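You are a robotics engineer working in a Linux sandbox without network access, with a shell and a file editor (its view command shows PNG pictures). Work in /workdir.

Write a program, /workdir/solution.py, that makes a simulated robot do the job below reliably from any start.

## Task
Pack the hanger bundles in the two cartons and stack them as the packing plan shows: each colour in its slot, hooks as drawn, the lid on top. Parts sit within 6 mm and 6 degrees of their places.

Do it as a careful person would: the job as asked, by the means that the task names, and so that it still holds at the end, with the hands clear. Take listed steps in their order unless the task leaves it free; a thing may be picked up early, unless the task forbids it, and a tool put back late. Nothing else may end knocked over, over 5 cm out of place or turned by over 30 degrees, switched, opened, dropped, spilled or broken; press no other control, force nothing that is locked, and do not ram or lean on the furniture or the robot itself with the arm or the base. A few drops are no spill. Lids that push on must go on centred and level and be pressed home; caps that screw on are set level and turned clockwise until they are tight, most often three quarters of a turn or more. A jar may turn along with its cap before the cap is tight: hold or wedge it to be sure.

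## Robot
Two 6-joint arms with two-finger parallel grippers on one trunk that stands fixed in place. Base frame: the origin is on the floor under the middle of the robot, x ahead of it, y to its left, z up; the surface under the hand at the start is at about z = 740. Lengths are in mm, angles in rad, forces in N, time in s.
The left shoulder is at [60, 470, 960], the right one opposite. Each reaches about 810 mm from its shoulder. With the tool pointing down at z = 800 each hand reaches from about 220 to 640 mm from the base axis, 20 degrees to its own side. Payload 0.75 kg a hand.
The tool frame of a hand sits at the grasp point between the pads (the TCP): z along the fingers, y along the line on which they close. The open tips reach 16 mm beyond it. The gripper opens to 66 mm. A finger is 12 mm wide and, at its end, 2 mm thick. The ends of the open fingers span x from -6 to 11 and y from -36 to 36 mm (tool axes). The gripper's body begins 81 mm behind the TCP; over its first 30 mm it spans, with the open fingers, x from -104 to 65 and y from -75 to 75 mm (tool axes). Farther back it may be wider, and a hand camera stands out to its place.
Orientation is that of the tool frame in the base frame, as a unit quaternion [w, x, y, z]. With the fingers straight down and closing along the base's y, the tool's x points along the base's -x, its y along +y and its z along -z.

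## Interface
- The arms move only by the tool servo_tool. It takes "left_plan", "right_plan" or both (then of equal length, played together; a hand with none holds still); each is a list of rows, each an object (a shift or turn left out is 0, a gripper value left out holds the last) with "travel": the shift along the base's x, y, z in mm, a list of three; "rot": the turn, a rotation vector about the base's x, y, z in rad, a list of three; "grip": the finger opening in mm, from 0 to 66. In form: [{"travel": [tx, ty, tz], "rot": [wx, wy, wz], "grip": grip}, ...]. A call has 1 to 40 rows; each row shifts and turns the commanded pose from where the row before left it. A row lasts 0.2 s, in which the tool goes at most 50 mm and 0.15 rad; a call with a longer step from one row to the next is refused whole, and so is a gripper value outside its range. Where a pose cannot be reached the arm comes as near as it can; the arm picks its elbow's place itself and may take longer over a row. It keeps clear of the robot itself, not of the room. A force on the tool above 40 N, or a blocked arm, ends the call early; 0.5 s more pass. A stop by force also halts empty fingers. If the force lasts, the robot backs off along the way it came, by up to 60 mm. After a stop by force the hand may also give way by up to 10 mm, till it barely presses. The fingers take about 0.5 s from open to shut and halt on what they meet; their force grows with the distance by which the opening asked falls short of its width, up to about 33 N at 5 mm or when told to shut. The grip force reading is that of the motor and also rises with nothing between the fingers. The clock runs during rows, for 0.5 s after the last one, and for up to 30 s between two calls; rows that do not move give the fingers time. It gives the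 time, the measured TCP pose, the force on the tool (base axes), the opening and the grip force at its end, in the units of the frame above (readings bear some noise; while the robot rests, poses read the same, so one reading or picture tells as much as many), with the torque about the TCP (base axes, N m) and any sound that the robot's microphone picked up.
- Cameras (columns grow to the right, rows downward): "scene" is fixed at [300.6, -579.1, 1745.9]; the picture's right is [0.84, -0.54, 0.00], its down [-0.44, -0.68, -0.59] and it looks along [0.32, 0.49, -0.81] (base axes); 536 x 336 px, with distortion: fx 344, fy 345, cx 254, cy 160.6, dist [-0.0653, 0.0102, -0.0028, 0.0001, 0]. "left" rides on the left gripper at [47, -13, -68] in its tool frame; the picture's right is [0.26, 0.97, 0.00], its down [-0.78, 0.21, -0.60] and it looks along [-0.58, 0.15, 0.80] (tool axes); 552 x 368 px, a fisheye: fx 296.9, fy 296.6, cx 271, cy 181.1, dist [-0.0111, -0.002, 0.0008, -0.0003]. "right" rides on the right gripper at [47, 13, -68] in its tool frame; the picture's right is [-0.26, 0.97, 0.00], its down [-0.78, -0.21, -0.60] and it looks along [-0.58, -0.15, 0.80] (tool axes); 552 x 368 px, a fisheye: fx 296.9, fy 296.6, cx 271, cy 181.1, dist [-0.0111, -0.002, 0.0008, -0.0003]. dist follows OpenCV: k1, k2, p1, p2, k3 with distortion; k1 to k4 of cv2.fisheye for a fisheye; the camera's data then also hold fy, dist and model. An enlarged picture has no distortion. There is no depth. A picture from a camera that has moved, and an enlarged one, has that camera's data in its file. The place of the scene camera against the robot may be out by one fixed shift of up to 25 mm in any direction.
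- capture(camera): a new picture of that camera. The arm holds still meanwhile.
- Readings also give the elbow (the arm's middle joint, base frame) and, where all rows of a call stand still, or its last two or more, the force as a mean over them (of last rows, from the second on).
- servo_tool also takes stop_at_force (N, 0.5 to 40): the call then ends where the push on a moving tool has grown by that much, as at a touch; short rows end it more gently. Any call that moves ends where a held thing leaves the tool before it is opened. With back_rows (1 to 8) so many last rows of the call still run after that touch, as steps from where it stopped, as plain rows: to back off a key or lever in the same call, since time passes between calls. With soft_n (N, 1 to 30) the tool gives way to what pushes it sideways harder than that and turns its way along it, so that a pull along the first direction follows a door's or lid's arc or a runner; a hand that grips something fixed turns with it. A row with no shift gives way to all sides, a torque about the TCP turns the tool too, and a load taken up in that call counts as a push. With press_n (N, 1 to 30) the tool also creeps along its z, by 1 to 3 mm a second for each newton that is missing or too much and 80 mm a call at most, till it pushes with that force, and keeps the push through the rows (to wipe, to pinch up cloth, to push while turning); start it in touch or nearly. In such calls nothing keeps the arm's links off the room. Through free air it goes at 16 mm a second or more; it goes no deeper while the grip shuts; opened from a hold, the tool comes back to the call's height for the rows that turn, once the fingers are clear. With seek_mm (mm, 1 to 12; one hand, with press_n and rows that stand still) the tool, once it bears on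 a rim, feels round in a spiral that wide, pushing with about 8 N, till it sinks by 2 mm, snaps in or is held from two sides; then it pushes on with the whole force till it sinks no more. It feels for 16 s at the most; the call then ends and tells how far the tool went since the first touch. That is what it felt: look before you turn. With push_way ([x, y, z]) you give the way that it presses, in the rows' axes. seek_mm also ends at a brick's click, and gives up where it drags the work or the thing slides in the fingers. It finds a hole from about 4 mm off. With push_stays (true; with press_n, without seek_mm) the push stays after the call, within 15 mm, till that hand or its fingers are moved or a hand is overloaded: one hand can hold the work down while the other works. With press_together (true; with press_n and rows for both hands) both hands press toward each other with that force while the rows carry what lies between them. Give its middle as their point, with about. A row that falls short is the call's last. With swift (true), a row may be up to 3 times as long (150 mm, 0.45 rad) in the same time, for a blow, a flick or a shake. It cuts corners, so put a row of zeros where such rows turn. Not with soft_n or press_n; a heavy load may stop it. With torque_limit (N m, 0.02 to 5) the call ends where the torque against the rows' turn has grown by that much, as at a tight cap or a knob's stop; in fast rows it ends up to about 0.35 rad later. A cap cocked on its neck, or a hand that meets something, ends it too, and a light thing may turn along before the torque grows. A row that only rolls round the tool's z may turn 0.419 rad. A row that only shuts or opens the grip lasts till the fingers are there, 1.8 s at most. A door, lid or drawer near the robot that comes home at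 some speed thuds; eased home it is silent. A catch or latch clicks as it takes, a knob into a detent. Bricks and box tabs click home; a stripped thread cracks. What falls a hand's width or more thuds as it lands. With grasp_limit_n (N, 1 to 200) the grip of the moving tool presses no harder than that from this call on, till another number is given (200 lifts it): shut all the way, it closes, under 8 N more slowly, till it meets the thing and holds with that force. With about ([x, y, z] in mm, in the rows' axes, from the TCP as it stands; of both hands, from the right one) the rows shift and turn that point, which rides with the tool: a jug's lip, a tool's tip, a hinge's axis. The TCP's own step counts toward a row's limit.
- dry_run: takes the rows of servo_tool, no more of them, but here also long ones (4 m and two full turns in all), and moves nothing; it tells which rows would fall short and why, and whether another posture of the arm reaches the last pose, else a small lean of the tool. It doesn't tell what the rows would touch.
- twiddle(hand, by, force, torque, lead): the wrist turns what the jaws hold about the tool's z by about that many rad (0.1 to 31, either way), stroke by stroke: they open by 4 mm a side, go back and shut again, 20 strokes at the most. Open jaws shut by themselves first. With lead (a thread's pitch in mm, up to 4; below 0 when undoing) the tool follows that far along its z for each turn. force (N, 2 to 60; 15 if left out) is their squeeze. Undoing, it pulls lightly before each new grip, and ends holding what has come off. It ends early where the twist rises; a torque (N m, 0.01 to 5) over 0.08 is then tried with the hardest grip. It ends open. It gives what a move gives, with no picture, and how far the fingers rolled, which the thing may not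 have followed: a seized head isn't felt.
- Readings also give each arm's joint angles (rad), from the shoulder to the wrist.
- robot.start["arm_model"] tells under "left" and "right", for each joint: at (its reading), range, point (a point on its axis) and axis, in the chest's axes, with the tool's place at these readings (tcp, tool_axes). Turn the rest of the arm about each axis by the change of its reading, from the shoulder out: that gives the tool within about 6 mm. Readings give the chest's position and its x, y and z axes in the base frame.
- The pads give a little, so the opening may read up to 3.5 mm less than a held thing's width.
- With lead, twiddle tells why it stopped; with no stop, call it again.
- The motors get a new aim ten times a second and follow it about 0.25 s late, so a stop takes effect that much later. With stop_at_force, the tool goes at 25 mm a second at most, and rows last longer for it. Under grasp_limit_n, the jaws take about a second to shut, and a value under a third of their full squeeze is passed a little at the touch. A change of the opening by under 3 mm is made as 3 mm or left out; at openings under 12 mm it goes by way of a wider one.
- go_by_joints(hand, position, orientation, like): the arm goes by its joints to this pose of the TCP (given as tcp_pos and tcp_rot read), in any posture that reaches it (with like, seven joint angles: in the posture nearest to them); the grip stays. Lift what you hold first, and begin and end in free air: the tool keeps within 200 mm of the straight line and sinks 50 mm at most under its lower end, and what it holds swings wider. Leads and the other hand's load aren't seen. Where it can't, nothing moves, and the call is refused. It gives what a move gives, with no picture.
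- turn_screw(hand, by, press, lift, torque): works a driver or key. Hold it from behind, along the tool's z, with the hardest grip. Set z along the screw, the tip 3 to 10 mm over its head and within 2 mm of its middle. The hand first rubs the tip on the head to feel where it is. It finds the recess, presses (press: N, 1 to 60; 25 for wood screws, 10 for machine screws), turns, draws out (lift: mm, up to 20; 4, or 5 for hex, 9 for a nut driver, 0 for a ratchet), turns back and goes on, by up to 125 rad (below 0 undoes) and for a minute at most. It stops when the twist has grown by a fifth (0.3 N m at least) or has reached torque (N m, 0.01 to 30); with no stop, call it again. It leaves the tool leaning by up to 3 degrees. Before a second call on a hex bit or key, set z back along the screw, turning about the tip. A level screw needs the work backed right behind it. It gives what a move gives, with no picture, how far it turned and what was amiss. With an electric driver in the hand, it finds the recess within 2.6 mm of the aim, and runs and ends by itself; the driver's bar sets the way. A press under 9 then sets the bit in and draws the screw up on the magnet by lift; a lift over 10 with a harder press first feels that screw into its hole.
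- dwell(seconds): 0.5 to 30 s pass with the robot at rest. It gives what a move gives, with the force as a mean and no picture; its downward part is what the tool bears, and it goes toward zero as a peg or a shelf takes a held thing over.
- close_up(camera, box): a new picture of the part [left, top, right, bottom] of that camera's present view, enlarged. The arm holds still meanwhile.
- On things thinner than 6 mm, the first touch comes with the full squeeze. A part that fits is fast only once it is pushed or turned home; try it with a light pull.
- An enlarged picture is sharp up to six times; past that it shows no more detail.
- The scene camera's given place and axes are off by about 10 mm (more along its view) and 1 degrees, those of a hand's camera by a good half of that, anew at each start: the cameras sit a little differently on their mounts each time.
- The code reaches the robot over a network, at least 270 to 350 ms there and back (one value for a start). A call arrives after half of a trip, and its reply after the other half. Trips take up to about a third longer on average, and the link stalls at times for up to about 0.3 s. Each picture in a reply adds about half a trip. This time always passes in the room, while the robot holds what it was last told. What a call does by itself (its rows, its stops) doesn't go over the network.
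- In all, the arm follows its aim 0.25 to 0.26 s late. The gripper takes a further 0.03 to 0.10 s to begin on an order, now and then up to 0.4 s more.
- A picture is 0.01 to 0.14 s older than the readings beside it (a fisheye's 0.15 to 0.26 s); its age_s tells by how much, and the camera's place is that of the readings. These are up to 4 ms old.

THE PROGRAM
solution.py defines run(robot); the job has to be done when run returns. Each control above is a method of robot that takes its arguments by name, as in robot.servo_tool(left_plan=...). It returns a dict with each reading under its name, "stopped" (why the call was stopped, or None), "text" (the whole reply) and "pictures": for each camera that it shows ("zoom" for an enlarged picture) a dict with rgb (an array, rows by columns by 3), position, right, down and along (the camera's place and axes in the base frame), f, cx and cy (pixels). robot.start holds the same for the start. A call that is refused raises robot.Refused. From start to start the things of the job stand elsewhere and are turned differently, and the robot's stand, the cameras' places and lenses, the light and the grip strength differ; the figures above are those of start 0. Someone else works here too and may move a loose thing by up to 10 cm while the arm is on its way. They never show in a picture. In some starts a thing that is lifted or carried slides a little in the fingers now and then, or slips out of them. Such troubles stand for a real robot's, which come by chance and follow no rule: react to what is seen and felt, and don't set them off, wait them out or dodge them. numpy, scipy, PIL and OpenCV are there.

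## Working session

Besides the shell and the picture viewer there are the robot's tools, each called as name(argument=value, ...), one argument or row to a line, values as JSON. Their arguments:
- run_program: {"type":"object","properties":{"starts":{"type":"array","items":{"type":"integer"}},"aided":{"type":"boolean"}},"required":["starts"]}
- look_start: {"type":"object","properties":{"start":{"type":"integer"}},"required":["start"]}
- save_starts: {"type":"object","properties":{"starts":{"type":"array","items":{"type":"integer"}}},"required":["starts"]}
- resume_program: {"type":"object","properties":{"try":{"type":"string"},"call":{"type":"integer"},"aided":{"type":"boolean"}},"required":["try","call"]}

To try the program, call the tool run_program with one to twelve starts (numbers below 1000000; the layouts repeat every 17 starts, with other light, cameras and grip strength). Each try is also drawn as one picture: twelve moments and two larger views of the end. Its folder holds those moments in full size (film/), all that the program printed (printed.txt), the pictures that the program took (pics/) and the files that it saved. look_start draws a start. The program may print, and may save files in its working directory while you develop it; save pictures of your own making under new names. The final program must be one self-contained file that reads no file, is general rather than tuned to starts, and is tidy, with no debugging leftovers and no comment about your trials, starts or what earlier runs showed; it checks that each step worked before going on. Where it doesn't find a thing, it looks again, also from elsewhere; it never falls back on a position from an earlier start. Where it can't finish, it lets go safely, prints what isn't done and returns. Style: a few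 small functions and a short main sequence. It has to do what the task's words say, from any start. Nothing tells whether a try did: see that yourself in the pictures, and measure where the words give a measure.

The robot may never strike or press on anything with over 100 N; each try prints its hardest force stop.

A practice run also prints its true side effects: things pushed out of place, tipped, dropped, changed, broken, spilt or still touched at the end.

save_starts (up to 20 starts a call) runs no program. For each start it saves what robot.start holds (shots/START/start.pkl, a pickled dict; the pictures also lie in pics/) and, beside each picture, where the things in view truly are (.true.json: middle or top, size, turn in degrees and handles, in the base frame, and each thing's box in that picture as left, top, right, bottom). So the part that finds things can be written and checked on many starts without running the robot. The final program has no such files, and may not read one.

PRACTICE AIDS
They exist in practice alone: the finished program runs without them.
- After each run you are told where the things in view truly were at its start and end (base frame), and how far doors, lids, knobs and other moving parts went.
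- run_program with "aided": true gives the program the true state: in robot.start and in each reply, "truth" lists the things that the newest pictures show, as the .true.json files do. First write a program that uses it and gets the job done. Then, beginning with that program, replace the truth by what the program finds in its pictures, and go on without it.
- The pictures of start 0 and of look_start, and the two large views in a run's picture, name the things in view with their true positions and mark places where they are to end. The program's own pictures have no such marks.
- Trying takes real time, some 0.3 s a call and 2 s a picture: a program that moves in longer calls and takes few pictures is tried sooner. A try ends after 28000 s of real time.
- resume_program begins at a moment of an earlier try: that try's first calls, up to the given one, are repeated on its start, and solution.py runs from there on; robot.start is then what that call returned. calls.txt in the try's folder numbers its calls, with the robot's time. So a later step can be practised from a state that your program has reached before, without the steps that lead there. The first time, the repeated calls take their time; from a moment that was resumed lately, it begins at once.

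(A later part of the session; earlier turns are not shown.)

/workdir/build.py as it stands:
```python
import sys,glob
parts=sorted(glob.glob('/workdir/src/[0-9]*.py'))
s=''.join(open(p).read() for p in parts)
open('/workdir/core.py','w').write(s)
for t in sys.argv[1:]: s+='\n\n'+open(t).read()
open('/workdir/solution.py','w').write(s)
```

```bash
cd /workdir && ls -d runs/0{1,2}*/ | wc -l; cat runs/0{19,2[0-6]}*/log.txt 2>/dev/null | grep 'RECOVER' | sed -E 's/^ *[0-9]+ +[0-9]+ !!! RECOVER //; s/ widths.*//; s/(blue|pink|gold|white) bundle/bundle/; s/row [0-9]+/row/; s/; the commanded.*//' | sort | uniq -c | sort -rn; grep -H 'bundle is not in' runs/0{1,2}*/log.txt | cut -c1-160 | tail -8
```

```text
111
     36 the bundle has slid in the fingers
     30 no way to move the bundle
     19 the bundle is not seen where it should be
     14 the bundle does not go in
      9 the bundle is not in the hand
      6 the upper carton is not seen where it should be
      6 the lower carton is not seen where it should be
      5 the bundle has slid down to the fingertips
      3 the left arm was stopped: stopped in row (left hand): the held thing left the tool
      2 the right arm cannot reach
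      1 the right arm was stopped: stopped in row (right hand): the held thing left the tool
      1 the right arm was stopped: stopped in row (right hand): the force on the tool passed its limit at 41 N (the readings are from after the stop)
      1 the right arm was stopped: stopped in row (right hand): the force on the tool passed its limit at 40 N (the readings are from after the stop)
      1 the lid is not seen where it should be
      1 the bundle is not in its slot
      1 the bundle hangs on a finger
      1 no way to move the lid
runs/021_start41/log.txt:1625 3074 !!! ASIDE the white bundle is not in the hand unlisted?
runs/021_start41/log.txt:1625 3074 !!! RECOVER the white bundle is not in the hand widths [65.8, 0.0]
runs/021_start41/log.txt:1634 3093 !!! ASIDE the white bundle is not in the hand unlisted?
runs/021_start41/log.txt:1634 3093 !!! RECOVER the white bundle is not in the hand widths [65.8, 0.0]
runs/021_start41/log.txt:<run_path>.Trouble: the white bundle is not in its place
runs/022_start47/log.txt:<run_path>.Trouble: the white bundle is not in its place
runs/022_start58/log.txt:<run_path>.Trouble: the white bundle is not in its place
runs/025_start60/log.txt:<run_path>.Trouble: the white bundle is not in its place
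```

```bash
cd /workdir && python3 build.py && python3 -c "import solution" && cp solution.py final_c.py && diff final_b.py final_c.py | grep -c '^>'
```

```text
12
```

run_program(
  starts=[117],
)

```text
start 117: the program ran to its end; ended at 1191 s after 571 calls; force stops 0; side effects: none; picture: runs/031_start117/film.png
truly, at the start (base frame, mm): yellow banded carton middle [424.0, -28.0, 816.0], turned -36.0 degrees; green banded carton middle [626.0, -378.0, 816.0], turned -92.0 degrees; carton lid middle [597.0, 305.0, 765.0], turned -91.0 degrees; gold hanger bundle middle [307.0, -337.0, 808.0], turned -90.0 degrees; gold hanger bundle middle [321.0, 295.0, 808.0], turned -80.0 degrees; white hanger bundle middle [394.0, -337.0, 808.0], turned -90.0 degrees; white hanger bundle middle [407.0, 310.0, 808.0], turned 100.0 degrees; pink hanger bundle middle [264.0, 285.0, 808.0], turned -80.0 degrees; blue hanger bundle middle [249.0, -337.0, 808.0], turned -90.0 degrees; blue hanger bundle middle [365.0, -337.0, 808.0], turned -90.0 degrees; white hanger bundle middle [350.0, 300.0, 808.0], turned -80.0 degrees; pink hanger bundle middle [423.0, -336.0, 808.0], turned -90.0 degrees; pink hanger bundle middle [435.0, 315.0, 808.0], turned -80.0 degrees; gold hanger bundle middle [292.0, 290.0, 808.0], turned 100.0 degrees; gold hanger bundle middle [336.0, -337.0, 808.0], turned 90.0 degrees; blue hanger bundle middle [378.0, 305.0, 808.0], turned -80.0 degrees
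truly, at the end (base frame, mm): yellow banded carton middle [308.0, -3.0, 816.0], turned 91.0 degrees; green banded carton middle [308.0, -3.0, 960.0], turned 91.0 degrees; carton lid middle [308.0, -2.0, 1039.0], turned -89.0 degrees; bundle holder middle [336.0, -337.0, 766.0], turned -90.0 degrees; bundle holder middle [350.0, 300.0, 766.0], turned -80.0 degrees
the gold bundle has slid in the fingers: trying again
```

run_program(
  starts=[127,128,129,130,131,132,134,139,140,141,142,143],
)

```text
start 127: the program ran to its end; ended at 1302 s after 685 calls; force stops 0; side effects: none; picture: runs/032_start127/film.png
truly, at the start (base frame, mm): yellow banded carton middle [412.0, -53.0, 816.0], turned -73.0 degrees; green banded carton middle [756.0, -164.0, 816.0], turned -84.0 degrees; carton lid middle [599.0, 335.0, 765.0], turned -79.0 degrees; gold hanger bundle middle [363.0, -388.0, 808.0], turned -98.0 degrees; gold hanger bundle middle [307.0, 301.0, 808.0], turned -96.0 degrees; white hanger bundle middle [449.0, -400.0, 808.0], turned -98.0 degrees; white hanger bundle middle [393.0, 291.0, 808.0], turned 84.0 degrees; pink hanger bundle middle [249.0, 308.0, 808.0], turned -96.0 degrees; blue hanger bundle middle [305.0, -380.0, 808.0], turned -98.0 degrees; blue hanger bundle middle [420.0, -396.0, 808.0], turned -98.0 degrees; white hanger bundle middle [335.0, 298.0, 808.0], turned -96.0 degrees; pink hanger bundle middle [477.0, -404.0, 808.0], turned -98.0 degrees; pink hanger bundle middle [422.0, 288.0, 808.0], turned -96.0 degrees; gold hanger bundle middle [278.0, 304.0, 808.0], turned 84.0 degrees; gold hanger bundle middle [391.0, -392.0, 808.0], turned 82.0 degrees; blue hanger bundle middle [364.0, 295.0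, 808.0], turned -96.0 degrees
truly, at the end (base frame, mm): yellow banded carton middle [307.0, -4.0, 816.0], turned 91.0 degrees; green banded carton middle [307.0, -4.0, 960.0], turned 91.0 degrees; carton lid middle [306.0, -4.0, 1039.0], turned -89.0 degrees; bundle holder middle [391.0, -392.0, 766.0], turned -98.0 degrees; bundle holder middle [335.0, 298.0, 766.0], turned -96.0 degrees
the gold bundle has slid in the fingers: trying again
the gold bundle has slid in the fingers: trying again
the gold bundle has slid in the fingers: trying again

start 128: the program ran to its end; ended at 1646 s after 806 calls; force stops 0; side effects: none; picture: runs/032_start128/film.png
truly, at the start (base frame, mm): yellow banded carton middle [572.0, -22.0, 816.0], turned -165.0 degrees; green banded carton middle [705.0, -400.0, 816.0], turned -81.0 degrees; carton lid middle [694.0, 310.0, 765.0], turned -91.0 degrees; gold hanger bundle middle [422.0, -299.0, 808.0], turned -92.0 degrees; gold hanger bundle middle [419.0, 275.0, 808.0], turned -96.0 degrees; white hanger bundle middle [509.0, -302.0, 808.0], turned -92.0 degrees; white hanger bundle middle [505.0, 266.0, 808.0], turned 84.0 degrees; pink hanger bundle middle [361.0, 281.0, 808.0], turned -96.0 degrees; blue hanger bundle middle [364.0, -296.0, 808.0], turned -92.0 degrees; blue hanger bundle middle [480.0, -301.0, 808.0], turned -92.0 degrees; white hanger bundle middle [448.0, 272.0, 808.0], turned -96.0 degrees; pink hanger bundle middle [538.0, -303.0, 808.0], turned -92.0 degrees; pink hanger bundle middle [534.0, 264.0, 808.0], turned -96.0 degrees; gold hanger bundle middle [390.0, 278.0, 808.0], turned 84.0 degrees; gold hanger bundle middle [451.0, -300.0, 808.0], turned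 88.0 degrees; blue hanger bundle middle [477.0, 269.0, 808.0], turned -96.0 degrees
truly, at the end (base frame, mm): yellow banded carton middle [400.0, -14.0, 816.0], turned -89.0 degrees; green banded carton middle [400.0, -14.0, 960.0], turned -89.0 degrees; carton lid middle [399.0, -15.0, 1039.0], turned -89.0 degrees
the lower carton is not seen where it should be: trying again
the white bundle has slid in the fingers: trying again

start 129: the program ran to its end; ended at 1009 s after 513 calls; force stops 0; side effects: none; picture: runs/032_start129/film.png
truly, at the start (base frame, mm): yellow banded carton middle [601.0, 156.0, 816.0], turned -177.0 degrees; green banded carton middle [650.0, -288.0, 816.0], turned -113.0 degrees; carton lid middle [574.0, 460.0, 765.0], turned -89.0 degrees; gold hanger bundle middle [339.0, -177.0, 808.0], turned -98.0 degrees; gold hanger bundle middle [317.0, 417.0, 808.0], turned -91.0 degrees; white hanger bundle middle [425.0, -189.0, 808.0], turned -98.0 degrees; white hanger bundle middle [404.0, 416.0, 808.0], turned 89.0 degrees; pink hanger bundle middle [259.0, 418.0, 808.0], turned -91.0 degrees; blue hanger bundle middle [281.0, -169.0, 808.0], turned -98.0 degrees; blue hanger bundle middle [396.0, -185.0, 808.0], turned -98.0 degrees; white hanger bundle middle [346.0, 417.0, 808.0], turned -91.0 degrees; pink hanger bundle middle [453.0, -194.0, 808.0], turned -98.0 degrees; pink hanger bundle middle [433.0, 416.0, 808.0], turned -91.0 degrees; gold hanger bundle middle [288.0, 417.0, 808.0], turned 89.0 degrees; gold hanger bundle middle [367.0, -181.0, 808.0], turned 82.0 degrees; blue hanger bundle middle [375.0, 417.0, 808.0], turned -91.0 degrees
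truly, at the end (base frame, mm): yellow banded carton middle [339.0, 115.0, 816.0], turned -98.0 degrees; green banded carton middle [339.0, 115.0, 960.0], turned -98.0 degrees; carton lid middle [339.0, 115.0, 1039.0], turned 82.0 degrees; bundle holder middle [346.0, 417.0, 766.0], turned -91.0 degrees
the lower carton is not seen where it should be: trying again

start 130: the program ran to its end; ended at 1138 s after 606 calls; force stops 0; side effects: none; picture: runs/032_start130/film.png
truly, at the start (base frame, mm): yellow banded carton middle [497.0, 29.0, 816.0], turned 169.0 degrees; green banded carton middle [777.0, -282.0, 816.0], turned -97.0 degrees; carton lid middle [632.0, 383.0, 765.0], turned -90.0 degrees; gold hanger bundle middle [347.0, -346.0, 808.0], turned -89.0 degrees; gold hanger bundle middle [370.0, 353.0, 808.0], turned -87.0 degrees; white hanger bundle middle [434.0, -345.0, 808.0], turned -89.0 degrees; white hanger bundle middle [457.0, 358.0, 808.0], turned 93.0 degrees; pink hanger bundle middle [312.0, 350.0, 808.0], turned -87.0 degrees; blue hanger bundle middle [289.0, -347.0, 808.0], turned -89.0 degrees; blue hanger bundle middle [405.0, -345.0, 808.0], turned -89.0 degrees; white hanger bundle middle [399.0, 354.0, 808.0], turned -87.0 degrees; pink hanger bundle middle [463.0, -345.0, 808.0], turned -89.0 degrees; pink hanger bundle middle [486.0, 359.0, 808.0], turned -87.0 degrees; gold hanger bundle middle [341.0, 351.0, 808.0], turned 93.0 degrees; gold hanger bundle middle [376.0, -346.0, 808.0], turned 91.0 degrees; blue hanger bundle middle [428.0, 356.0, 808.0], turned -87.0 degrees
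truly, at the end (base frame, mm): yellow banded carton middle [350.0, 46.0, 816.0], turned 90.0 degrees; green banded carton middle [351.0, 47.0, 960.0], turned 90.0 degrees; carton lid middle [350.0, 47.0, 1039.0], turned -90.0 degrees; bundle holder middle [376.0, -346.0, 766.0], turned -89.0 degrees; bundle holder middle [399.0, 354.0, 766.0], turned -87.0 degrees

start 131: the program ran to its end; ended at 885 s after 480 calls; force stops 0; side effects: none; picture: runs/032_start131/film.png
truly, at the start (base frame, mm): yellow banded carton middle [566.0, 101.0, 816.0], turned 80.0 degrees; green banded carton middle [668.0, -238.0, 816.0], turned -60.0 degrees; carton lid middle [606.0, 447.0, 765.0], turned -84.0 degrees; gold hanger bundle middle [346.0, -233.0, 808.0], turned -98.0 degrees; gold hanger bundle middle [328.0, 404.0, 808.0], turned -84.0 degrees; white hanger bundle middle [432.0, -246.0, 808.0], turned -98.0 degrees; white hanger bundle middle [414.0, 413.0, 808.0], turned 96.0 degrees; pink hanger bundle middle [270.0, 397.0, 808.0], turned -84.0 degrees; blue hanger bundle middle [288.0, -225.0, 808.0], turned -98.0 degrees; blue hanger bundle middle [403.0, -242.0, 808.0], turned -98.0 degrees; white hanger bundle middle [357.0, 407.0, 808.0], turned -84.0 degrees; pink hanger bundle middle [461.0, -250.0, 808.0], turned -98.0 degrees; pink hanger bundle middle [443.0, 416.0, 808.0], turned -84.0 degrees; gold hanger bundle middle [299.0, 401.0, 808.0], turned 96.0 degrees; gold hanger bundle middle [375.0, -237.0, 808.0], turned 82.0 degrees; blue hanger bundle middle [386.0, 410.0, 808.0], turned -84.0 degrees
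truly, at the end (base frame, mm): yellow banded carton middle [321.0, 62.0, 816.0], turned -91.0 degrees; green banded carton middle [322.0, 63.0, 960.0], turned -91.0 degrees; carton lid middle [321.0, 62.0, 1039.0], turned -91.0 degrees; bundle holder middle [357.0, 407.0, 766.0], turned -84.0 degrees

start 132: the program ran to its end; ended at 1033 s after 543 calls; force stops 0; side effects: none; picture: runs/032_start132/film.png
truly, at the start (base frame, mm): yellow banded carton middle [583.0, -12.0, 816.0], turned -174.0 degrees; green banded carton middle [780.0, -328.0, 816.0], turned 30.0 degrees; carton lid middle [641.0, 287.0, 765.0], turned -90.0 degrees; gold hanger bundle middle [410.0, -335.0, 808.0], turned -84.0 degrees; gold hanger bundle middle [382.0, 299.0, 808.0], turned -92.0 degrees; white hanger bundle middle [497.0, -326.0, 808.0], turned -84.0 degrees; white hanger bundle middle [469.0, 296.0, 808.0], turned 88.0 degrees; pink hanger bundle middle [324.0, 301.0, 808.0], turned -92.0 degrees; blue hanger bundle middle [353.0, -341.0, 808.0], turned -84.0 degrees; blue hanger bundle middle [468.0, -329.0, 808.0], turned -84.0 degrees; white hanger bundle middle [411.0, 298.0, 808.0], turned -92.0 degrees; pink hanger bundle middle [526.0, -323.0, 808.0], turned -84.0 degrees; pink hanger bundle middle [498.0, 295.0, 808.0], turned -92.0 degrees; gold hanger bundle middle [353.0, 300.0, 808.0], turned 88.0 degrees; gold hanger bundle middle [439.0, -332.0, 808.0], turned 96.0 degrees; blue hanger bundle middle [440.0, 297.0, 808.0], turned -92.0 degrees
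truly, at the end (base frame, mm): yellow banded carton middle [379.0, 6.0, 816.0], turned -90.0 degrees; green banded carton middle [379.0, 5.0, 960.0], turned -91.0 degrees; carton lid middle [379.0, 6.0, 1039.0], turned -91.0 degrees; bundle holder middle [439.0, -332.0, 766.0], turned -84.0 degrees; bundle holder middle [411.0, 298.0, 766.0], turned -92.0 degrees

start 134: the program ran to its end; ended at 1009 s after 502 calls; force stops 0; side effects: none; picture: runs/032_start134/film.png
truly, at the start (base frame, mm): yellow banded carton middle [424.0, -28.0, 816.0], turned -36.0 degrees; green banded carton middle [626.0, -378.0, 816.0], turned -92.0 degrees; carton lid middle [597.0, 305.0, 765.0], turned -91.0 degrees; gold hanger bundle middle [307.0, -337.0, 808.0], turned -90.0 degrees; gold hanger bundle middle [321.0, 295.0, 808.0], turned -80.0 degrees; white hanger bundle middle [394.0, -337.0, 808.0], turned -90.0 degrees; white hanger bundle middle [407.0, 310.0, 808.0], turned 100.0 degrees; pink hanger bundle middle [264.0, 285.0, 808.0], turned -80.0 degrees; blue hanger bundle middle [249.0, -337.0, 808.0], turned -90.0 degrees; blue hanger bundle middle [365.0, -337.0, 808.0], turned -90.0 degrees; white hanger bundle middle [350.0, 300.0, 808.0], turned -80.0 degrees; pink hanger bundle middle [423.0, -336.0, 808.0], turned -90.0 degrees; pink hanger bundle middle [435.0, 315.0, 808.0], turned -80.0 degrees; gold hanger bundle middle [292.0, 290.0, 808.0], turned 100.0 degrees; gold hanger bundle middle [336.0, -337.0, 808.0], turned 90.0 degrees; blue hanger bundle middle [378.0, 305.0, 808.0], turned -80.0 degrees
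truly, at the end (base frame, mm): yellow banded carton middle [308.0, -3.0, 816.0], turned 91.0 degrees; green banded carton middle [308.0, -2.0, 960.0], turned 91.0 degrees; carton lid middle [307.0, -2.0, 1039.0], turned -89.0 degrees; bundle holder middle [336.0, -337.0, 766.0], turned -90.0 degrees; bundle holder middle [350.0, 300.0, 766.0], turned -80.0 degrees

start 139: the program ran to its end; ended at 1007 s after 507 calls; force stops 0; side effects: none; picture: runs/032_start139/film.png
truly, at the start (base frame, mm): yellow banded carton middle [456.0, 11.0, 816.0], turned -171.0 degrees; green banded carton middle [615.0, -340.0, 816.0], turned -103.0 degrees; carton lid middle [605.0, 307.0, 765.0], turned -96.0 degrees; gold hanger bundle middle [320.0, -321.0, 808.0], turned -85.0 degrees; gold hanger bundle middle [318.0, 327.0, 808.0], turned -100.0 degrees; white hanger bundle middle [407.0, -313.0, 808.0], turned -85.0 degrees; white hanger bundle middle [404.0, 311.0, 808.0], turned 80.0 degrees; pink hanger bundle middle [261.0, 337.0, 808.0], turned -100.0 degrees; blue hanger bundle middle [262.0, -326.0, 808.0], turned -85.0 degrees; blue hanger bundle middle [378.0, -316.0, 808.0], turned -85.0 degrees; white hanger bundle middle [347.0, 321.0, 808.0], turned -100.0 degrees; pink hanger bundle middle [436.0, -310.0, 808.0], turned -85.0 degrees; pink hanger bundle middle [432.0, 306.0, 808.0], turned -100.0 degrees; gold hanger bundle middle [290.0, 332.0, 808.0], turned 80.0 degrees; gold hanger bundle middle [349.0, -318.0, 808.0], turned 95.0 degrees; blue hanger bundle middle [375.0, 316.0, 808.0], turned -100.0 degrees
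truly, at the end (base frame, mm): yellow banded carton middle [313.0, 5.0, 816.0], turned 90.0 degrees; green banded carton middle [314.0, 4.0, 960.0], turned 90.0 degrees; carton lid middle [314.0, 4.0, 1039.0], turned -91.0 degrees; bundle holder middle [347.0, 321.0, 766.0], turned -100.0 degrees; bundle holder middle [349.0, -318.0, 766.0], turned -85.0 degrees

start 140: the program ran to its end; ended at 1327 s after 649 calls; force stops 0; side effects: none; picture: runs/032_start140/film.png
truly, at the start (base frame, mm): yellow banded carton middle [584.0, 103.0, 816.0], turned -2.0 degrees; green banded carton middle [753.0, -178.0, 816.0], turned -77.0 degrees; carton lid middle [703.0, 407.0, 765.0], turned -82.0 degrees; gold hanger bundle middle [430.0, -251.0, 808.0], turned -83.0 degrees; gold hanger bundle middle [417.0, 370.0, 808.0], turned -94.0 degrees; white hanger bundle middle [517.0, -241.0, 808.0], turned -83.0 degrees; white hanger bundle middle [504.0, 363.0, 808.0], turned 86.0 degrees; pink hanger bundle middle [359.0, 374.0, 808.0], turned -94.0 degrees; blue hanger bundle middle [373.0, -258.0, 808.0], turned -83.0 degrees; blue hanger bundle middle [488.0, -244.0, 808.0], turned -83.0 degrees; white hanger bundle middle [446.0, 367.0, 808.0], turned -94.0 degrees; pink hanger bundle middle [545.0, -238.0, 808.0], turned -83.0 degrees; pink hanger bundle middle [533.0, 361.0, 808.0], turned -94.0 degrees; gold hanger bundle middle [388.0, 372.0, 808.0], turned 86.0 degrees; gold hanger bundle middle [459.0, -248.0, 808.0], turned 97.0 degrees; blue hanger bundle middle [475.0, 365.0, 808.0], turned -94.0 degrees
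truly, at the end (base frame, mm): yellow banded carton middle [407.0, 50.0, 816.0], turned -91.0 degrees; green banded carton middle [408.0, 50.0, 960.0], turned -91.0 degrees; carton lid middle [409.0, 51.0, 1039.0], turned -91.0 degrees; bundle holder middle [446.0, 367.0, 766.0], turned -94.0 degrees
the white bundle does not go in: trying again
the pink bundle has slid in the fingers: trying again

start 141: the program ran to its end; ended at 1199 s after 590 calls; force stops 0; side effects: none; picture: runs/032_start141/film.png
truly, at the start (base frame, mm): yellow banded carton middle [484.0, -94.0, 816.0], turned -21.0 degrees; green banded carton middle [687.0, -405.0, 816.0], turned 172.0 degrees; carton lid middle [586.0, 222.0, 765.0], turned -87.0 degrees; gold hanger bundle middle [369.0, -380.0, 808.0], turned -89.0 degrees; gold hanger bundle middle [327.0, 204.0, 808.0], turned -89.0 degrees; white hanger bundle middle [456.0, -379.0, 808.0], turned -89.0 degrees; white hanger bundle middle [414.0, 205.0, 808.0], turned 91.0 degrees; pink hanger bundle middle [269.0, 203.0, 808.0], turned -89.0 degrees; blue hanger bundle middle [311.0, -381.0, 808.0], turned -89.0 degrees; blue hanger bundle middle [427.0, -380.0, 808.0], turned -89.0 degrees; white hanger bundle middle [356.0, 204.0, 808.0], turned -89.0 degrees; pink hanger bundle middle [485.0, -379.0, 808.0], turned -89.0 degrees; pink hanger bundle middle [443.0, 205.0, 808.0], turned -89.0 degrees; gold hanger bundle middle [298.0, 203.0, 808.0], turned 91.0 degrees; gold hanger bundle middle [398.0, -380.0, 808.0], turned 91.0 degrees; blue hanger bundle middle [385.0, 204.0, 808.0], turned -89.0 degrees
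truly, at the end (base frame, mm): yellow banded carton middle [323.0, -80.0, 816.0], turned -90.0 degrees; green banded carton middle [322.0, -80.0, 960.0], turned -90.0 degrees; carton lid middle [324.0, -80.0, 1039.0], turned -90.0 degrees; bundle holder middle [398.0, -380.0, 766.0], turned -89.0 degrees

start 142: the program ran to its end; ended at 914 s after 467 calls; force stops 1, the hardest at 40 N; side effects: none; picture: runs/032_start142/film.png
truly, at the start (base frame, mm): yellow banded carton middle [537.0, 116.0, 816.0], turned -14.0 degrees; green banded carton middle [755.0, -236.0, 816.0], turned -59.0 degrees; carton lid middle [705.0, 433.0, 765.0], turned -91.0 degrees; gold hanger bundle middle [409.0, -195.0, 808.0], turned -96.0 degrees; gold hanger bundle middle [427.0, 415.0, 808.0], turned -97.0 degrees; white hanger bundle middle [495.0, -205.0, 808.0], turned -96.0 degrees; white hanger bundle middle [514.0, 404.0, 808.0], turned 83.0 degrees; pink hanger bundle middle [370.0, 422.0, 808.0], turned -97.0 degrees; blue hanger bundle middle [351.0, -189.0, 808.0], turned -96.0 degrees; blue hanger bundle middle [466.0, -202.0, 808.0], turned -96.0 degrees; white hanger bundle middle [456.0, 411.0, 808.0], turned -97.0 degrees; pink hanger bundle middle [524.0, -208.0, 808.0], turned -96.0 degrees; pink hanger bundle middle [543.0, 400.0, 808.0], turned -97.0 degrees; gold hanger bundle middle [399.0, 418.0, 808.0], turned 83.0 degrees; gold hanger bundle middle [438.0, -198.0, 808.0], turned 84.0 degrees; blue hanger bundle middle [485.0, 408.0, 808.0], turned -97.0 degrees
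truly, at the end (base frame, mm): yellow banded carton middle [494.0, 60.0, 816.0], turned -132.0 degrees; green banded carton middle [755.0, -236.0, 816.0], turned -59.0 degrees; carton lid middle [705.0, 433.0, 765.0], turned -91.0 degrees; gold hanger bundle middle [406.0, -207.0, 808.0], turned -96.0 degrees; gold hanger bundle middle [427.0, 415.0, 808.0], turned -97.0 degrees; white hanger bundle middle [496.0, -205.0, 808.0], turned -97.0 degrees; white hanger bundle middle [514.0, 404.0, 808.0], turned 83.0 degrees; pink hanger bundle middle [370.0, 422.0, 808.0], turned -97.0 degrees; blue hanger bundle middle [343.0, -91.0, 878.0], turned -80.0 degrees; blue hanger bundle middle [548.0, 11.0, 817.0], turned -132.0 degrees; white hanger bundle middle [456.0, 411.0, 808.0], turned -97.0 degrees; pink hanger bundle middle [524.0, -208.0, 808.0], turned -96.0 degrees; pink hanger bundle middle [543.0, 400.0, 808.0], turned -97.0 degrees; gold hanger bundle middle [399.0, 418.0, 808.0], turned 83.0 degrees; gold hanger bundle middle [433.0, -224.0, 808.0], turned 84.0 degrees; blue hanger bundle middle [485.0, 408.0, 808.0], turned -97.0 degrees
the blue bundle has slid in the fingers: trying again
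the right arm was stopped: stopped in row 7 (right hand): the force on the tool passed its limit at 40 N (the readings are from after the stop); the commanded pose is now the measured one: trying again
Not done: packing the lower carton, stacking the cartons, packing the upper carton, putting the lid on (cannot make out the blue bundle)

start 143: the program ran to its end; ended at 1371 s after 706 calls; force stops 0; side effects: none; picture: runs/032_start143/film.png
truly, at the start (base frame, mm): yellow banded carton middle [660.0, -105.0, 816.0], turned 11.0 degrees; green banded carton middle [688.0, -475.0, 816.0], turned -145.0 degrees; carton lid middle [597.0, 217.0, 765.0], turned -91.0 degrees; gold hanger bundle middle [316.0, -275.0, 808.0], turned -96.0 degrees; gold hanger bundle middle [319.0, 158.0, 808.0], turned -80.0 degrees; white hanger bundle middle [402.0, -283.0, 808.0], turned -96.0 degrees; white hanger bundle middle [405.0, 172.0, 808.0], turned 100.0 degrees; pink hanger bundle middle [262.0, 148.0, 808.0], turned -80.0 degrees; blue hanger bundle middle [258.0, -269.0, 808.0], turned -96.0 degrees; blue hanger bundle middle [373.0, -280.0, 808.0], turned -96.0 degrees; white hanger bundle middle [348.0, 163.0, 808.0], turned -80.0 degrees; pink hanger bundle middle [431.0, -286.0, 808.0], turned -96.0 degrees; pink hanger bundle middle [434.0, 177.0, 808.0], turned -80.0 degrees; gold hanger bundle middle [291.0, 153.0, 808.0], turned 100.0 degrees; gold hanger bundle middle [344.0, -277.0, 808.0], turned 84.0 degrees; blue hanger bundle middle [377.0, 168.0, 808.0], turned -80.0 degrees
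truly, at the end (base frame, mm): yellow banded carton middle [629.0, -234.0, 816.0], turned -169.0 degrees; green banded carton middle [630.0, -234.0, 960.0], turned -169.0 degrees; carton lid middle [629.0, -235.0, 1039.0], turned 11.0 degrees; gold hanger bundle middle [634.0, -258.0, 961.0], turned -169.0 degrees; white hanger bundle middle [646.0, -304.0, 961.0], turned -169.0 degrees; pink hanger bundle middle [620.0, -186.0, 961.0], turned -169.0 degrees; blue hanger bundle middle [638.0, -281.0, 961.0], turned -169.0 degrees; bundle holder middle [344.0, -277.0, 766.0], turned -96.0 degrees
```

```bash
cd /workdir; ls; ls runs/032_start142; cat runs/032_start142/printed.txt; wc -l solution.py; cmp solution.py final_c.py && echo same
```

```text
__pycache__
base_dev.py
build.py
calls.py
core.py
core26.py
dbg.py
dev.py
devlog.py
ds.py
e1.py
e2.py
e3.py
e4.py
e5.py
e6.py
e7.py
e8.py
e9.py
final_a.py
final_b.py
final_c.py
finger.pkl
fit0.py
hb.py
hw.py
lay.py
lg.sh
montage.py
o1.txt
o2.txt
offline.py
ov.py
pics
rec.py
replay.py
runs
shots
show.py
solution.py
src
src_b
src_ctx10
src_ctx11
src_ctx3
src_ctx4
src_ctx5
src_ctx6
src_ctx7
src_ctx8
src_ctx9
start0
sub.py
t1.py
t10.py
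t100.py
t101.py
t102.py
t103.py
t11.py
t12.py
t13.py
t14.py
t15.py
t16.py
t17.py
t18.py
t19.py
t2.py
t20.py
t21.py
t22.py
t23.py
t24.py
t25.py
t26.py
t27.py
t28.py
t29.py
t3.py
t30.py
t31.py
t32.py
t33.py
t34.py
t35.py
t36.py
t37.py
t38.py
t39.py
t4.py
t40.py
t41.py
t42.py
t43.py
t44.py
t45.py
t46.py
t47.py
t48.py
t49.py
t5.py
t50.py
t51.py
t52.py
t53.py
t54.py
t55.py
t56.py
t57.py
t58.py
t59.py
t6.py
t60.py
t61.py
t62.py
t63.py
t64.py
t65.py
t66.py
t67.py
t68.py
t69.py
t7.py
t70.py
t71.py
t72.py
t73.py
t74.py
t75.py
t76.py
t77.py
t78.py
t79.py
t8.py
t80.py
t81.py
t82.py
t83.py
t84.py
t85.py
t86.py
t87.py
t88.py
t89.py
t9.py
t90.py
t91.py
t92.py
t93.py
t94.py
t95.py
t96.py
t97.py
t98.py
t99.py
v
verify.py
calls.txt
film
film.png
pics
printed.txt
solution.py
the blue bundle has slid in the fingers: trying again
the right arm was stopped: stopped in row 7 (right hand): the force on the tool passed its limit at 40 N (the readings are from after the stop); the commanded pose is now the measured one: trying again
Not done: packing the lower carton, stacking the cartons, packing the upper carton, putting the lid on (cannot make out the blue bundle)
1723 solution.py
same
```

```bash
cd /workdir; cat calls.py; cat verify.py; cat runs/032_start142/calls.txt | head -250
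```

```text
"""map calls of an unlogged run to its pictures"""
import glob,sys
def pictures(d):
    files=[p for p in sorted(glob.glob(d+'/pics/*.png'),key=lambda p:int(p.split('/')[-1].split('_')[0])) if '/000_' not in p]; out={}
    for l in open(d+'/calls.txt'):
        w=l.split()
        if w[0].isdigit() and w[3] in('capture','close_up'): out[int(w[0])]=(float(w[1]),files.pop(0))
    assert not files; return out
if __name__=='__main__':
    from montage import montage
    P=pictures(sys.argv[1]); a,b,*st=map(int,sys.argv[2:]); N=[n for n in P if a<=n<=b][::st[0] if st else 1]
    montage([P[n][1] for n in N],4,'v/a.png',.62,[f'{n} {P[n][0]:.0f}s' for n in N]); print(N)
"""verify.py run x y yaw: the best pictures of each full carton, with the bundles measured against their slots"""
import sys,glob,json,pickle
from core import *
from PIL import Image
PLAN=[['blue','blue','pink','white','white','gold','gold'],['white','blue','gold','gold','pink','pink','white']]
class Eye:
    q=None
    def __init__(s,T): s.T=T
    def camera(s,q): return s.T,None
def load(f):
    c=json.load(open(f)); c['rgb']=np.array(Image.open(f[:-5]+'.png').convert('RGB')); return c
def check(d,x,y,yaw):
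    files=sorted(glob.glob(d+'/pics/*.json'),key=lambda f:int(f.split('/')[-1].split('_')[0])); out=[]
    for tier in(0,1):
        C=pose(x,y,TABLE+NESTED*tier,yaw*DEG); slots=[pose(0,(3-k)*SLOT_PITCH,FLOOR) for k in range(7)]
        parts=[BUNDLE.placed(T,COLOURS[c]) for T,c in zip(slots,PLAN[tier])]; shape=joined([CARTON]+parts); found=[]
        lo,hi=((.3,.68),(.75,1))[tier]
        for f in files[int(lo*len(files)):int(hi*len(files))+1]:
            c=json.load(open(f)); cam=stated_pose(c)
            if 'zoom' in f or 'scene' in f: continue
            p=apply(inv(cam)@C,[(0,0,130)])[0]; e=apply(inv(C),[cam[:3,3]])[0]
            if p[2]<.72*norm(p) or e[2]<200 or norm(p)>520 or norm(e[:2])>2.2*(e[2]-130): continue
            view=View(load(f),Eye(cam)); guess=inv(cam)@C
            cov=carried(inv(guess),spread(8,8,8,3.5,3.5,3.5))+spread(4,4,2,.5,.5,1)
            fit=Fit(view,shape,guess,cov)
            if not fit.count: continue
            ok=[]
            for T,c_ in zip(slots,PLAN[tier]):
                pts=Mark(Thing('',BUNDLE,Place(fit.pose@T,np.eye(6))),CREST).plain(np.eye(4),fit.pose@shape.boxes)
                t=Counter(view.tints(pts)) if len(pts) else Counter(); ok.append(t[c_]/max(2,t.total()))
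            found.append((min(ok)*2+np.mean(ok)+fit.share,f,fit.pose,ok))
        found.sort(key=lambda t:-t[0])
        for sc,f,T,ok in found[:2]:
            c=load(f); view=View(c,Eye(np.eye(4))); P=view.project(apply(T,grid((-138,138),(-91,91),152))); a,b=P.min(0)-5,P.max(0)+5
            a=np.clip(a,0,[552,368]).astype(int); b=np.clip(b,0,[552,368]).astype(int); Z=min(400/(b-a)[0],330/(b-a)[1])
            im=cv2.resize(c['rgb'][a[1]:b[1],a[0]:b[0]],None,fx=Z,fy=Z,interpolation=cv2.INTER_CUBIC)
            im=np.clip(im*(235/np.percentile(im,98)),0,255).astype(np.uint8)
            px=lambda q:tuple(((view.project(apply(T,[q]))[0]-a+.5)*Z).astype(int))
            for S in slots: cv2.circle(im,px(apply(S,[(0,0,127)])[0]),2,(255,0,0),-1)
            cv2.putText(im,'B',px((0,-91,152)),0,.6,(0,255,0),2); cv2.putText(im,'+x',px((110,0,152)),0,.6,(0,255,255),2)
            tile=np.zeros((330,400,3),np.uint8); tile[:im.shape[0],:im.shape[1]]=im[:330,:400]
            cv2.putText(tile,f"{d[-3:]} t{tier} {f.split('/')[-1][:5]}",(3,14),0,.5,(255,255,0),1); out.append(tile)
            print(d,tier,f.split('/')[-1],np.round(ok,1))
    return out
if __name__=='__main__':
    for line in sys.argv[1:]:
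        d,*v=line.split(','); tiles=check('runs/'+d,*map(float,v)); tiles+=[np.zeros((330,400,3),np.uint8)]*(4-len(tiles)); cv2.imwrite(f'v/ver_{d[-3:]}.png',np.hstack(tiles)[...,::-1])
1 2.5 s servo_tool
2 7.7 s servo_tool
3 8.0 s close_up
4 13.6 s close_up
5 22.6 s servo_tool
6 22.9 s capture
7 30.4 s servo_tool
8 30.7 s capture
9 34.4 s servo_tool
10 34.7 s capture
11 41.5 s servo_tool
12 41.8 s capture
13 48.7 s servo_tool
14 49.0 s capture
15 52.9 s servo_tool
16 53.2 s capture
17 59.7 s servo_tool
18 60.0 s capture
19 64.9 s servo_tool
20 65.2 s capture
21 68.5 s servo_tool
22 68.8 s capture
23 73.4 s servo_tool
24 73.7 s capture
25 77.7 s servo_tool
26 78.0 s capture
27 83.5 s servo_tool
28 83.8 s capture
29 87.4 s servo_tool
30 87.7 s capture
31 93.3 s servo_tool
32 97.0 s servo_tool
33 97.3 s capture
34 100.8 s servo_tool
35 101.1 s capture
36 105.5 s servo_tool
37 105.8 s capture
38 112.7 s servo_tool
39 113.0 s capture
40 119.4 s servo_tool
41 119.7 s capture
42 124.2 s servo_tool
43 124.4 s capture
44 129.2 s servo_tool
45 129.4 s capture
46 136.2 s servo_tool
47 136.4 s capture
48 141.7 s servo_tool
49 142.0 s capture
50 148.4 s servo_tool
51 148.7 s capture
52 154.5 s servo_tool
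53 154.8 s capture
54 161.2 s servo_tool
55 165.0 s servo_tool
56 165.3 s capture
57 165.8 s close_up
58 168.2 s servo_tool
59 168.4 s capture
60 169.0 s close_up
61 170.4 s servo_tool
62 171.7 s servo_tool
63 173.1 s servo_tool
64 173.4 s capture
65 173.9 s close_up
66 179.8 s servo_tool
67 180.1 s capture
68 180.6 s close_up
69 182.1 s servo_tool
70 183.2 s servo_tool
71 184.4 s servo_tool
72 185.4 s servo_tool
73 186.5 s servo_tool
74 188.1 s servo_tool
75 189.3 s servo_tool
76 191.1 s servo_tool
77 191.4 s capture
78 192.0 s close_up
79 195.6 s servo_tool
80 199.5 s servo_tool
81 201.3 s servo_tool
82 202.5 s servo_tool
83 203.7 s servo_tool
84 204.0 s capture
85 206.8 s servo_tool
86 207.1 s capture
87 210.8 s servo_tool
88 211.1 s capture
89 211.6 s capture
90 213.1 s servo_tool
91 214.3 s servo_tool
92 216.4 s servo_tool
93 218.4 s servo_tool
94 219.6 s servo_tool
95 220.8 s servo_tool
96 221.1 s capture
97 230.2 s servo_tool
98 234.0 s servo_tool
99 234.3 s capture
100 237.9 s servo_tool
101 238.2 s capture
102 238.8 s capture
103 242.3 s servo_tool
104 242.6 s capture
105 245.8 s servo_tool
106 246.1 s capture
107 249.5 s servo_tool
108 250.7 s servo_tool
109 254.2 s servo_tool
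110 254.5 s capture
111 255.7 s servo_tool
112 257.2 s servo_tool
113 258.8 s servo_tool
114 259.1 s capture
115 267.3 s servo_tool
116 269.1 s servo_tool
117 270.9 s servo_tool
118 271.2 s capture
119 272.6 s servo_tool
120 273.8 s servo_tool
121 275.2 s servo_tool
122 276.5 s servo_tool
123 278.3 s servo_tool
124 278.6 s capture
125 280.0 s servo_tool
126 281.5 s servo_tool
127 283.3 s servo_tool
128 284.6 s servo_tool
129 285.8 s servo_tool
130 286.1 s capture
131 288.9 s servo_tool
132 289.2 s capture
133 292.8 s servo_tool
134 293.1 s capture
135 293.6 s capture
136 294.1 s close_up
137 296.7 s servo_tool
138 298.7 s servo_tool
139 299.9 s servo_tool
140 301.1 s servo_tool
141 301.4 s capture
142 310.4 s servo_tool
143 314.2 s servo_tool
144 314.5 s capture
145 315.0 s capture
146 316.5 s servo_tool
147 317.5 s servo_tool
148 318.8 s servo_tool
149 320.8 s servo_tool
150 321.1 s capture
151 326.7 s servo_tool
152 327.1 s capture
153 333.4 s servo_tool
154 335.2 s servo_tool
155 336.4 s servo_tool
156 337.7 s servo_tool
157 338.0 s capture
158 340.8 s servo_tool
159 341.1 s capture
160 344.6 s servo_tool
161 344.9 s capture
162 345.3 s capture
163 346.8 s servo_tool
164 347.8 s servo_tool
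165 349.8 s servo_tool
166 351.9 s servo_tool
167 352.1 s capture
168 354.5 s servo_tool
169 358.3 s servo_tool
170 358.6 s capture
171 359.1 s capture
172 364.4 s servo_tool
173 364.7 s capture
174 369.5 s servo_tool
175 369.8 s capture
176 375.4 s servo_tool
177 375.7 s capture
178 384.0 s servo_tool
179 385.3 s servo_tool
180 387.1 s servo_tool
181 387.4 s capture
182 387.9 s capture
183 392.5 s servo_tool
184 392.7 s capture
185 396.1 s servo_tool
186 396.4 s capture
187 404.1 s servo_tool
188 404.5 s capture
189 405.1 s close_up
190 413.2 s servo_tool
191 413.5 s capture
192 419.0 s servo_tool
193 420.1 s servo_tool
194 426.4 s servo_tool
195 427.6 s servo_tool
196 429.4 s servo_tool
197 433.3 s servo_tool
198 433.6 s close_up
199 434.6 s close_up
200 440.2 s servo_tool
201 440.5 s capture
202 441.2 s close_up
203 445.2 s servo_tool
204 445.6 s capture
205 446.3 s close_up
206 452.1 s servo_tool
207 452.5 s capture
208 453.1 s close_up
209 459.6 s servo_tool
210 459.9 s capture
211 460.6 s close_up
212 463.9 s servo_tool
213 464.1 s capture
214 464.8 s close_up
215 468.8 s servo_tool
216 469.1 s capture
217 469.7 s close_up
218 473.7 s servo_tool
219 474.0 s capture
220 474.6 s close_up
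221 477.4 s servo_tool
222 477.6 s capture
223 478.2 s close_up
224 484.0 s servo_tool
225 484.3 s capture
226 485.0 s close_up
227 490.2 s servo_tool
228 490.5 s capture
229 491.1 s close_up
230 494.0 s servo_tool
231 494.3 s capture
232 494.9 s close_up
233 499.9 s servo_tool
234 500.2 s capture
235 500.8 s close_up
236 503.8 s servo_tool
237 504.1 s capture
238 504.8 s close_up
239 508.6 s servo_tool
240 508.9 s capture
241 509.6 s close_up
242 514.4 s servo_tool
243 514.7 s close_up
244 515.4 s close_up
245 521.0 s servo_tool
246 521.3 s capture
247 522.0 s close_up
248 524.9 s servo_tool
249 525.2 s capture
250 525.9 s close_up
```

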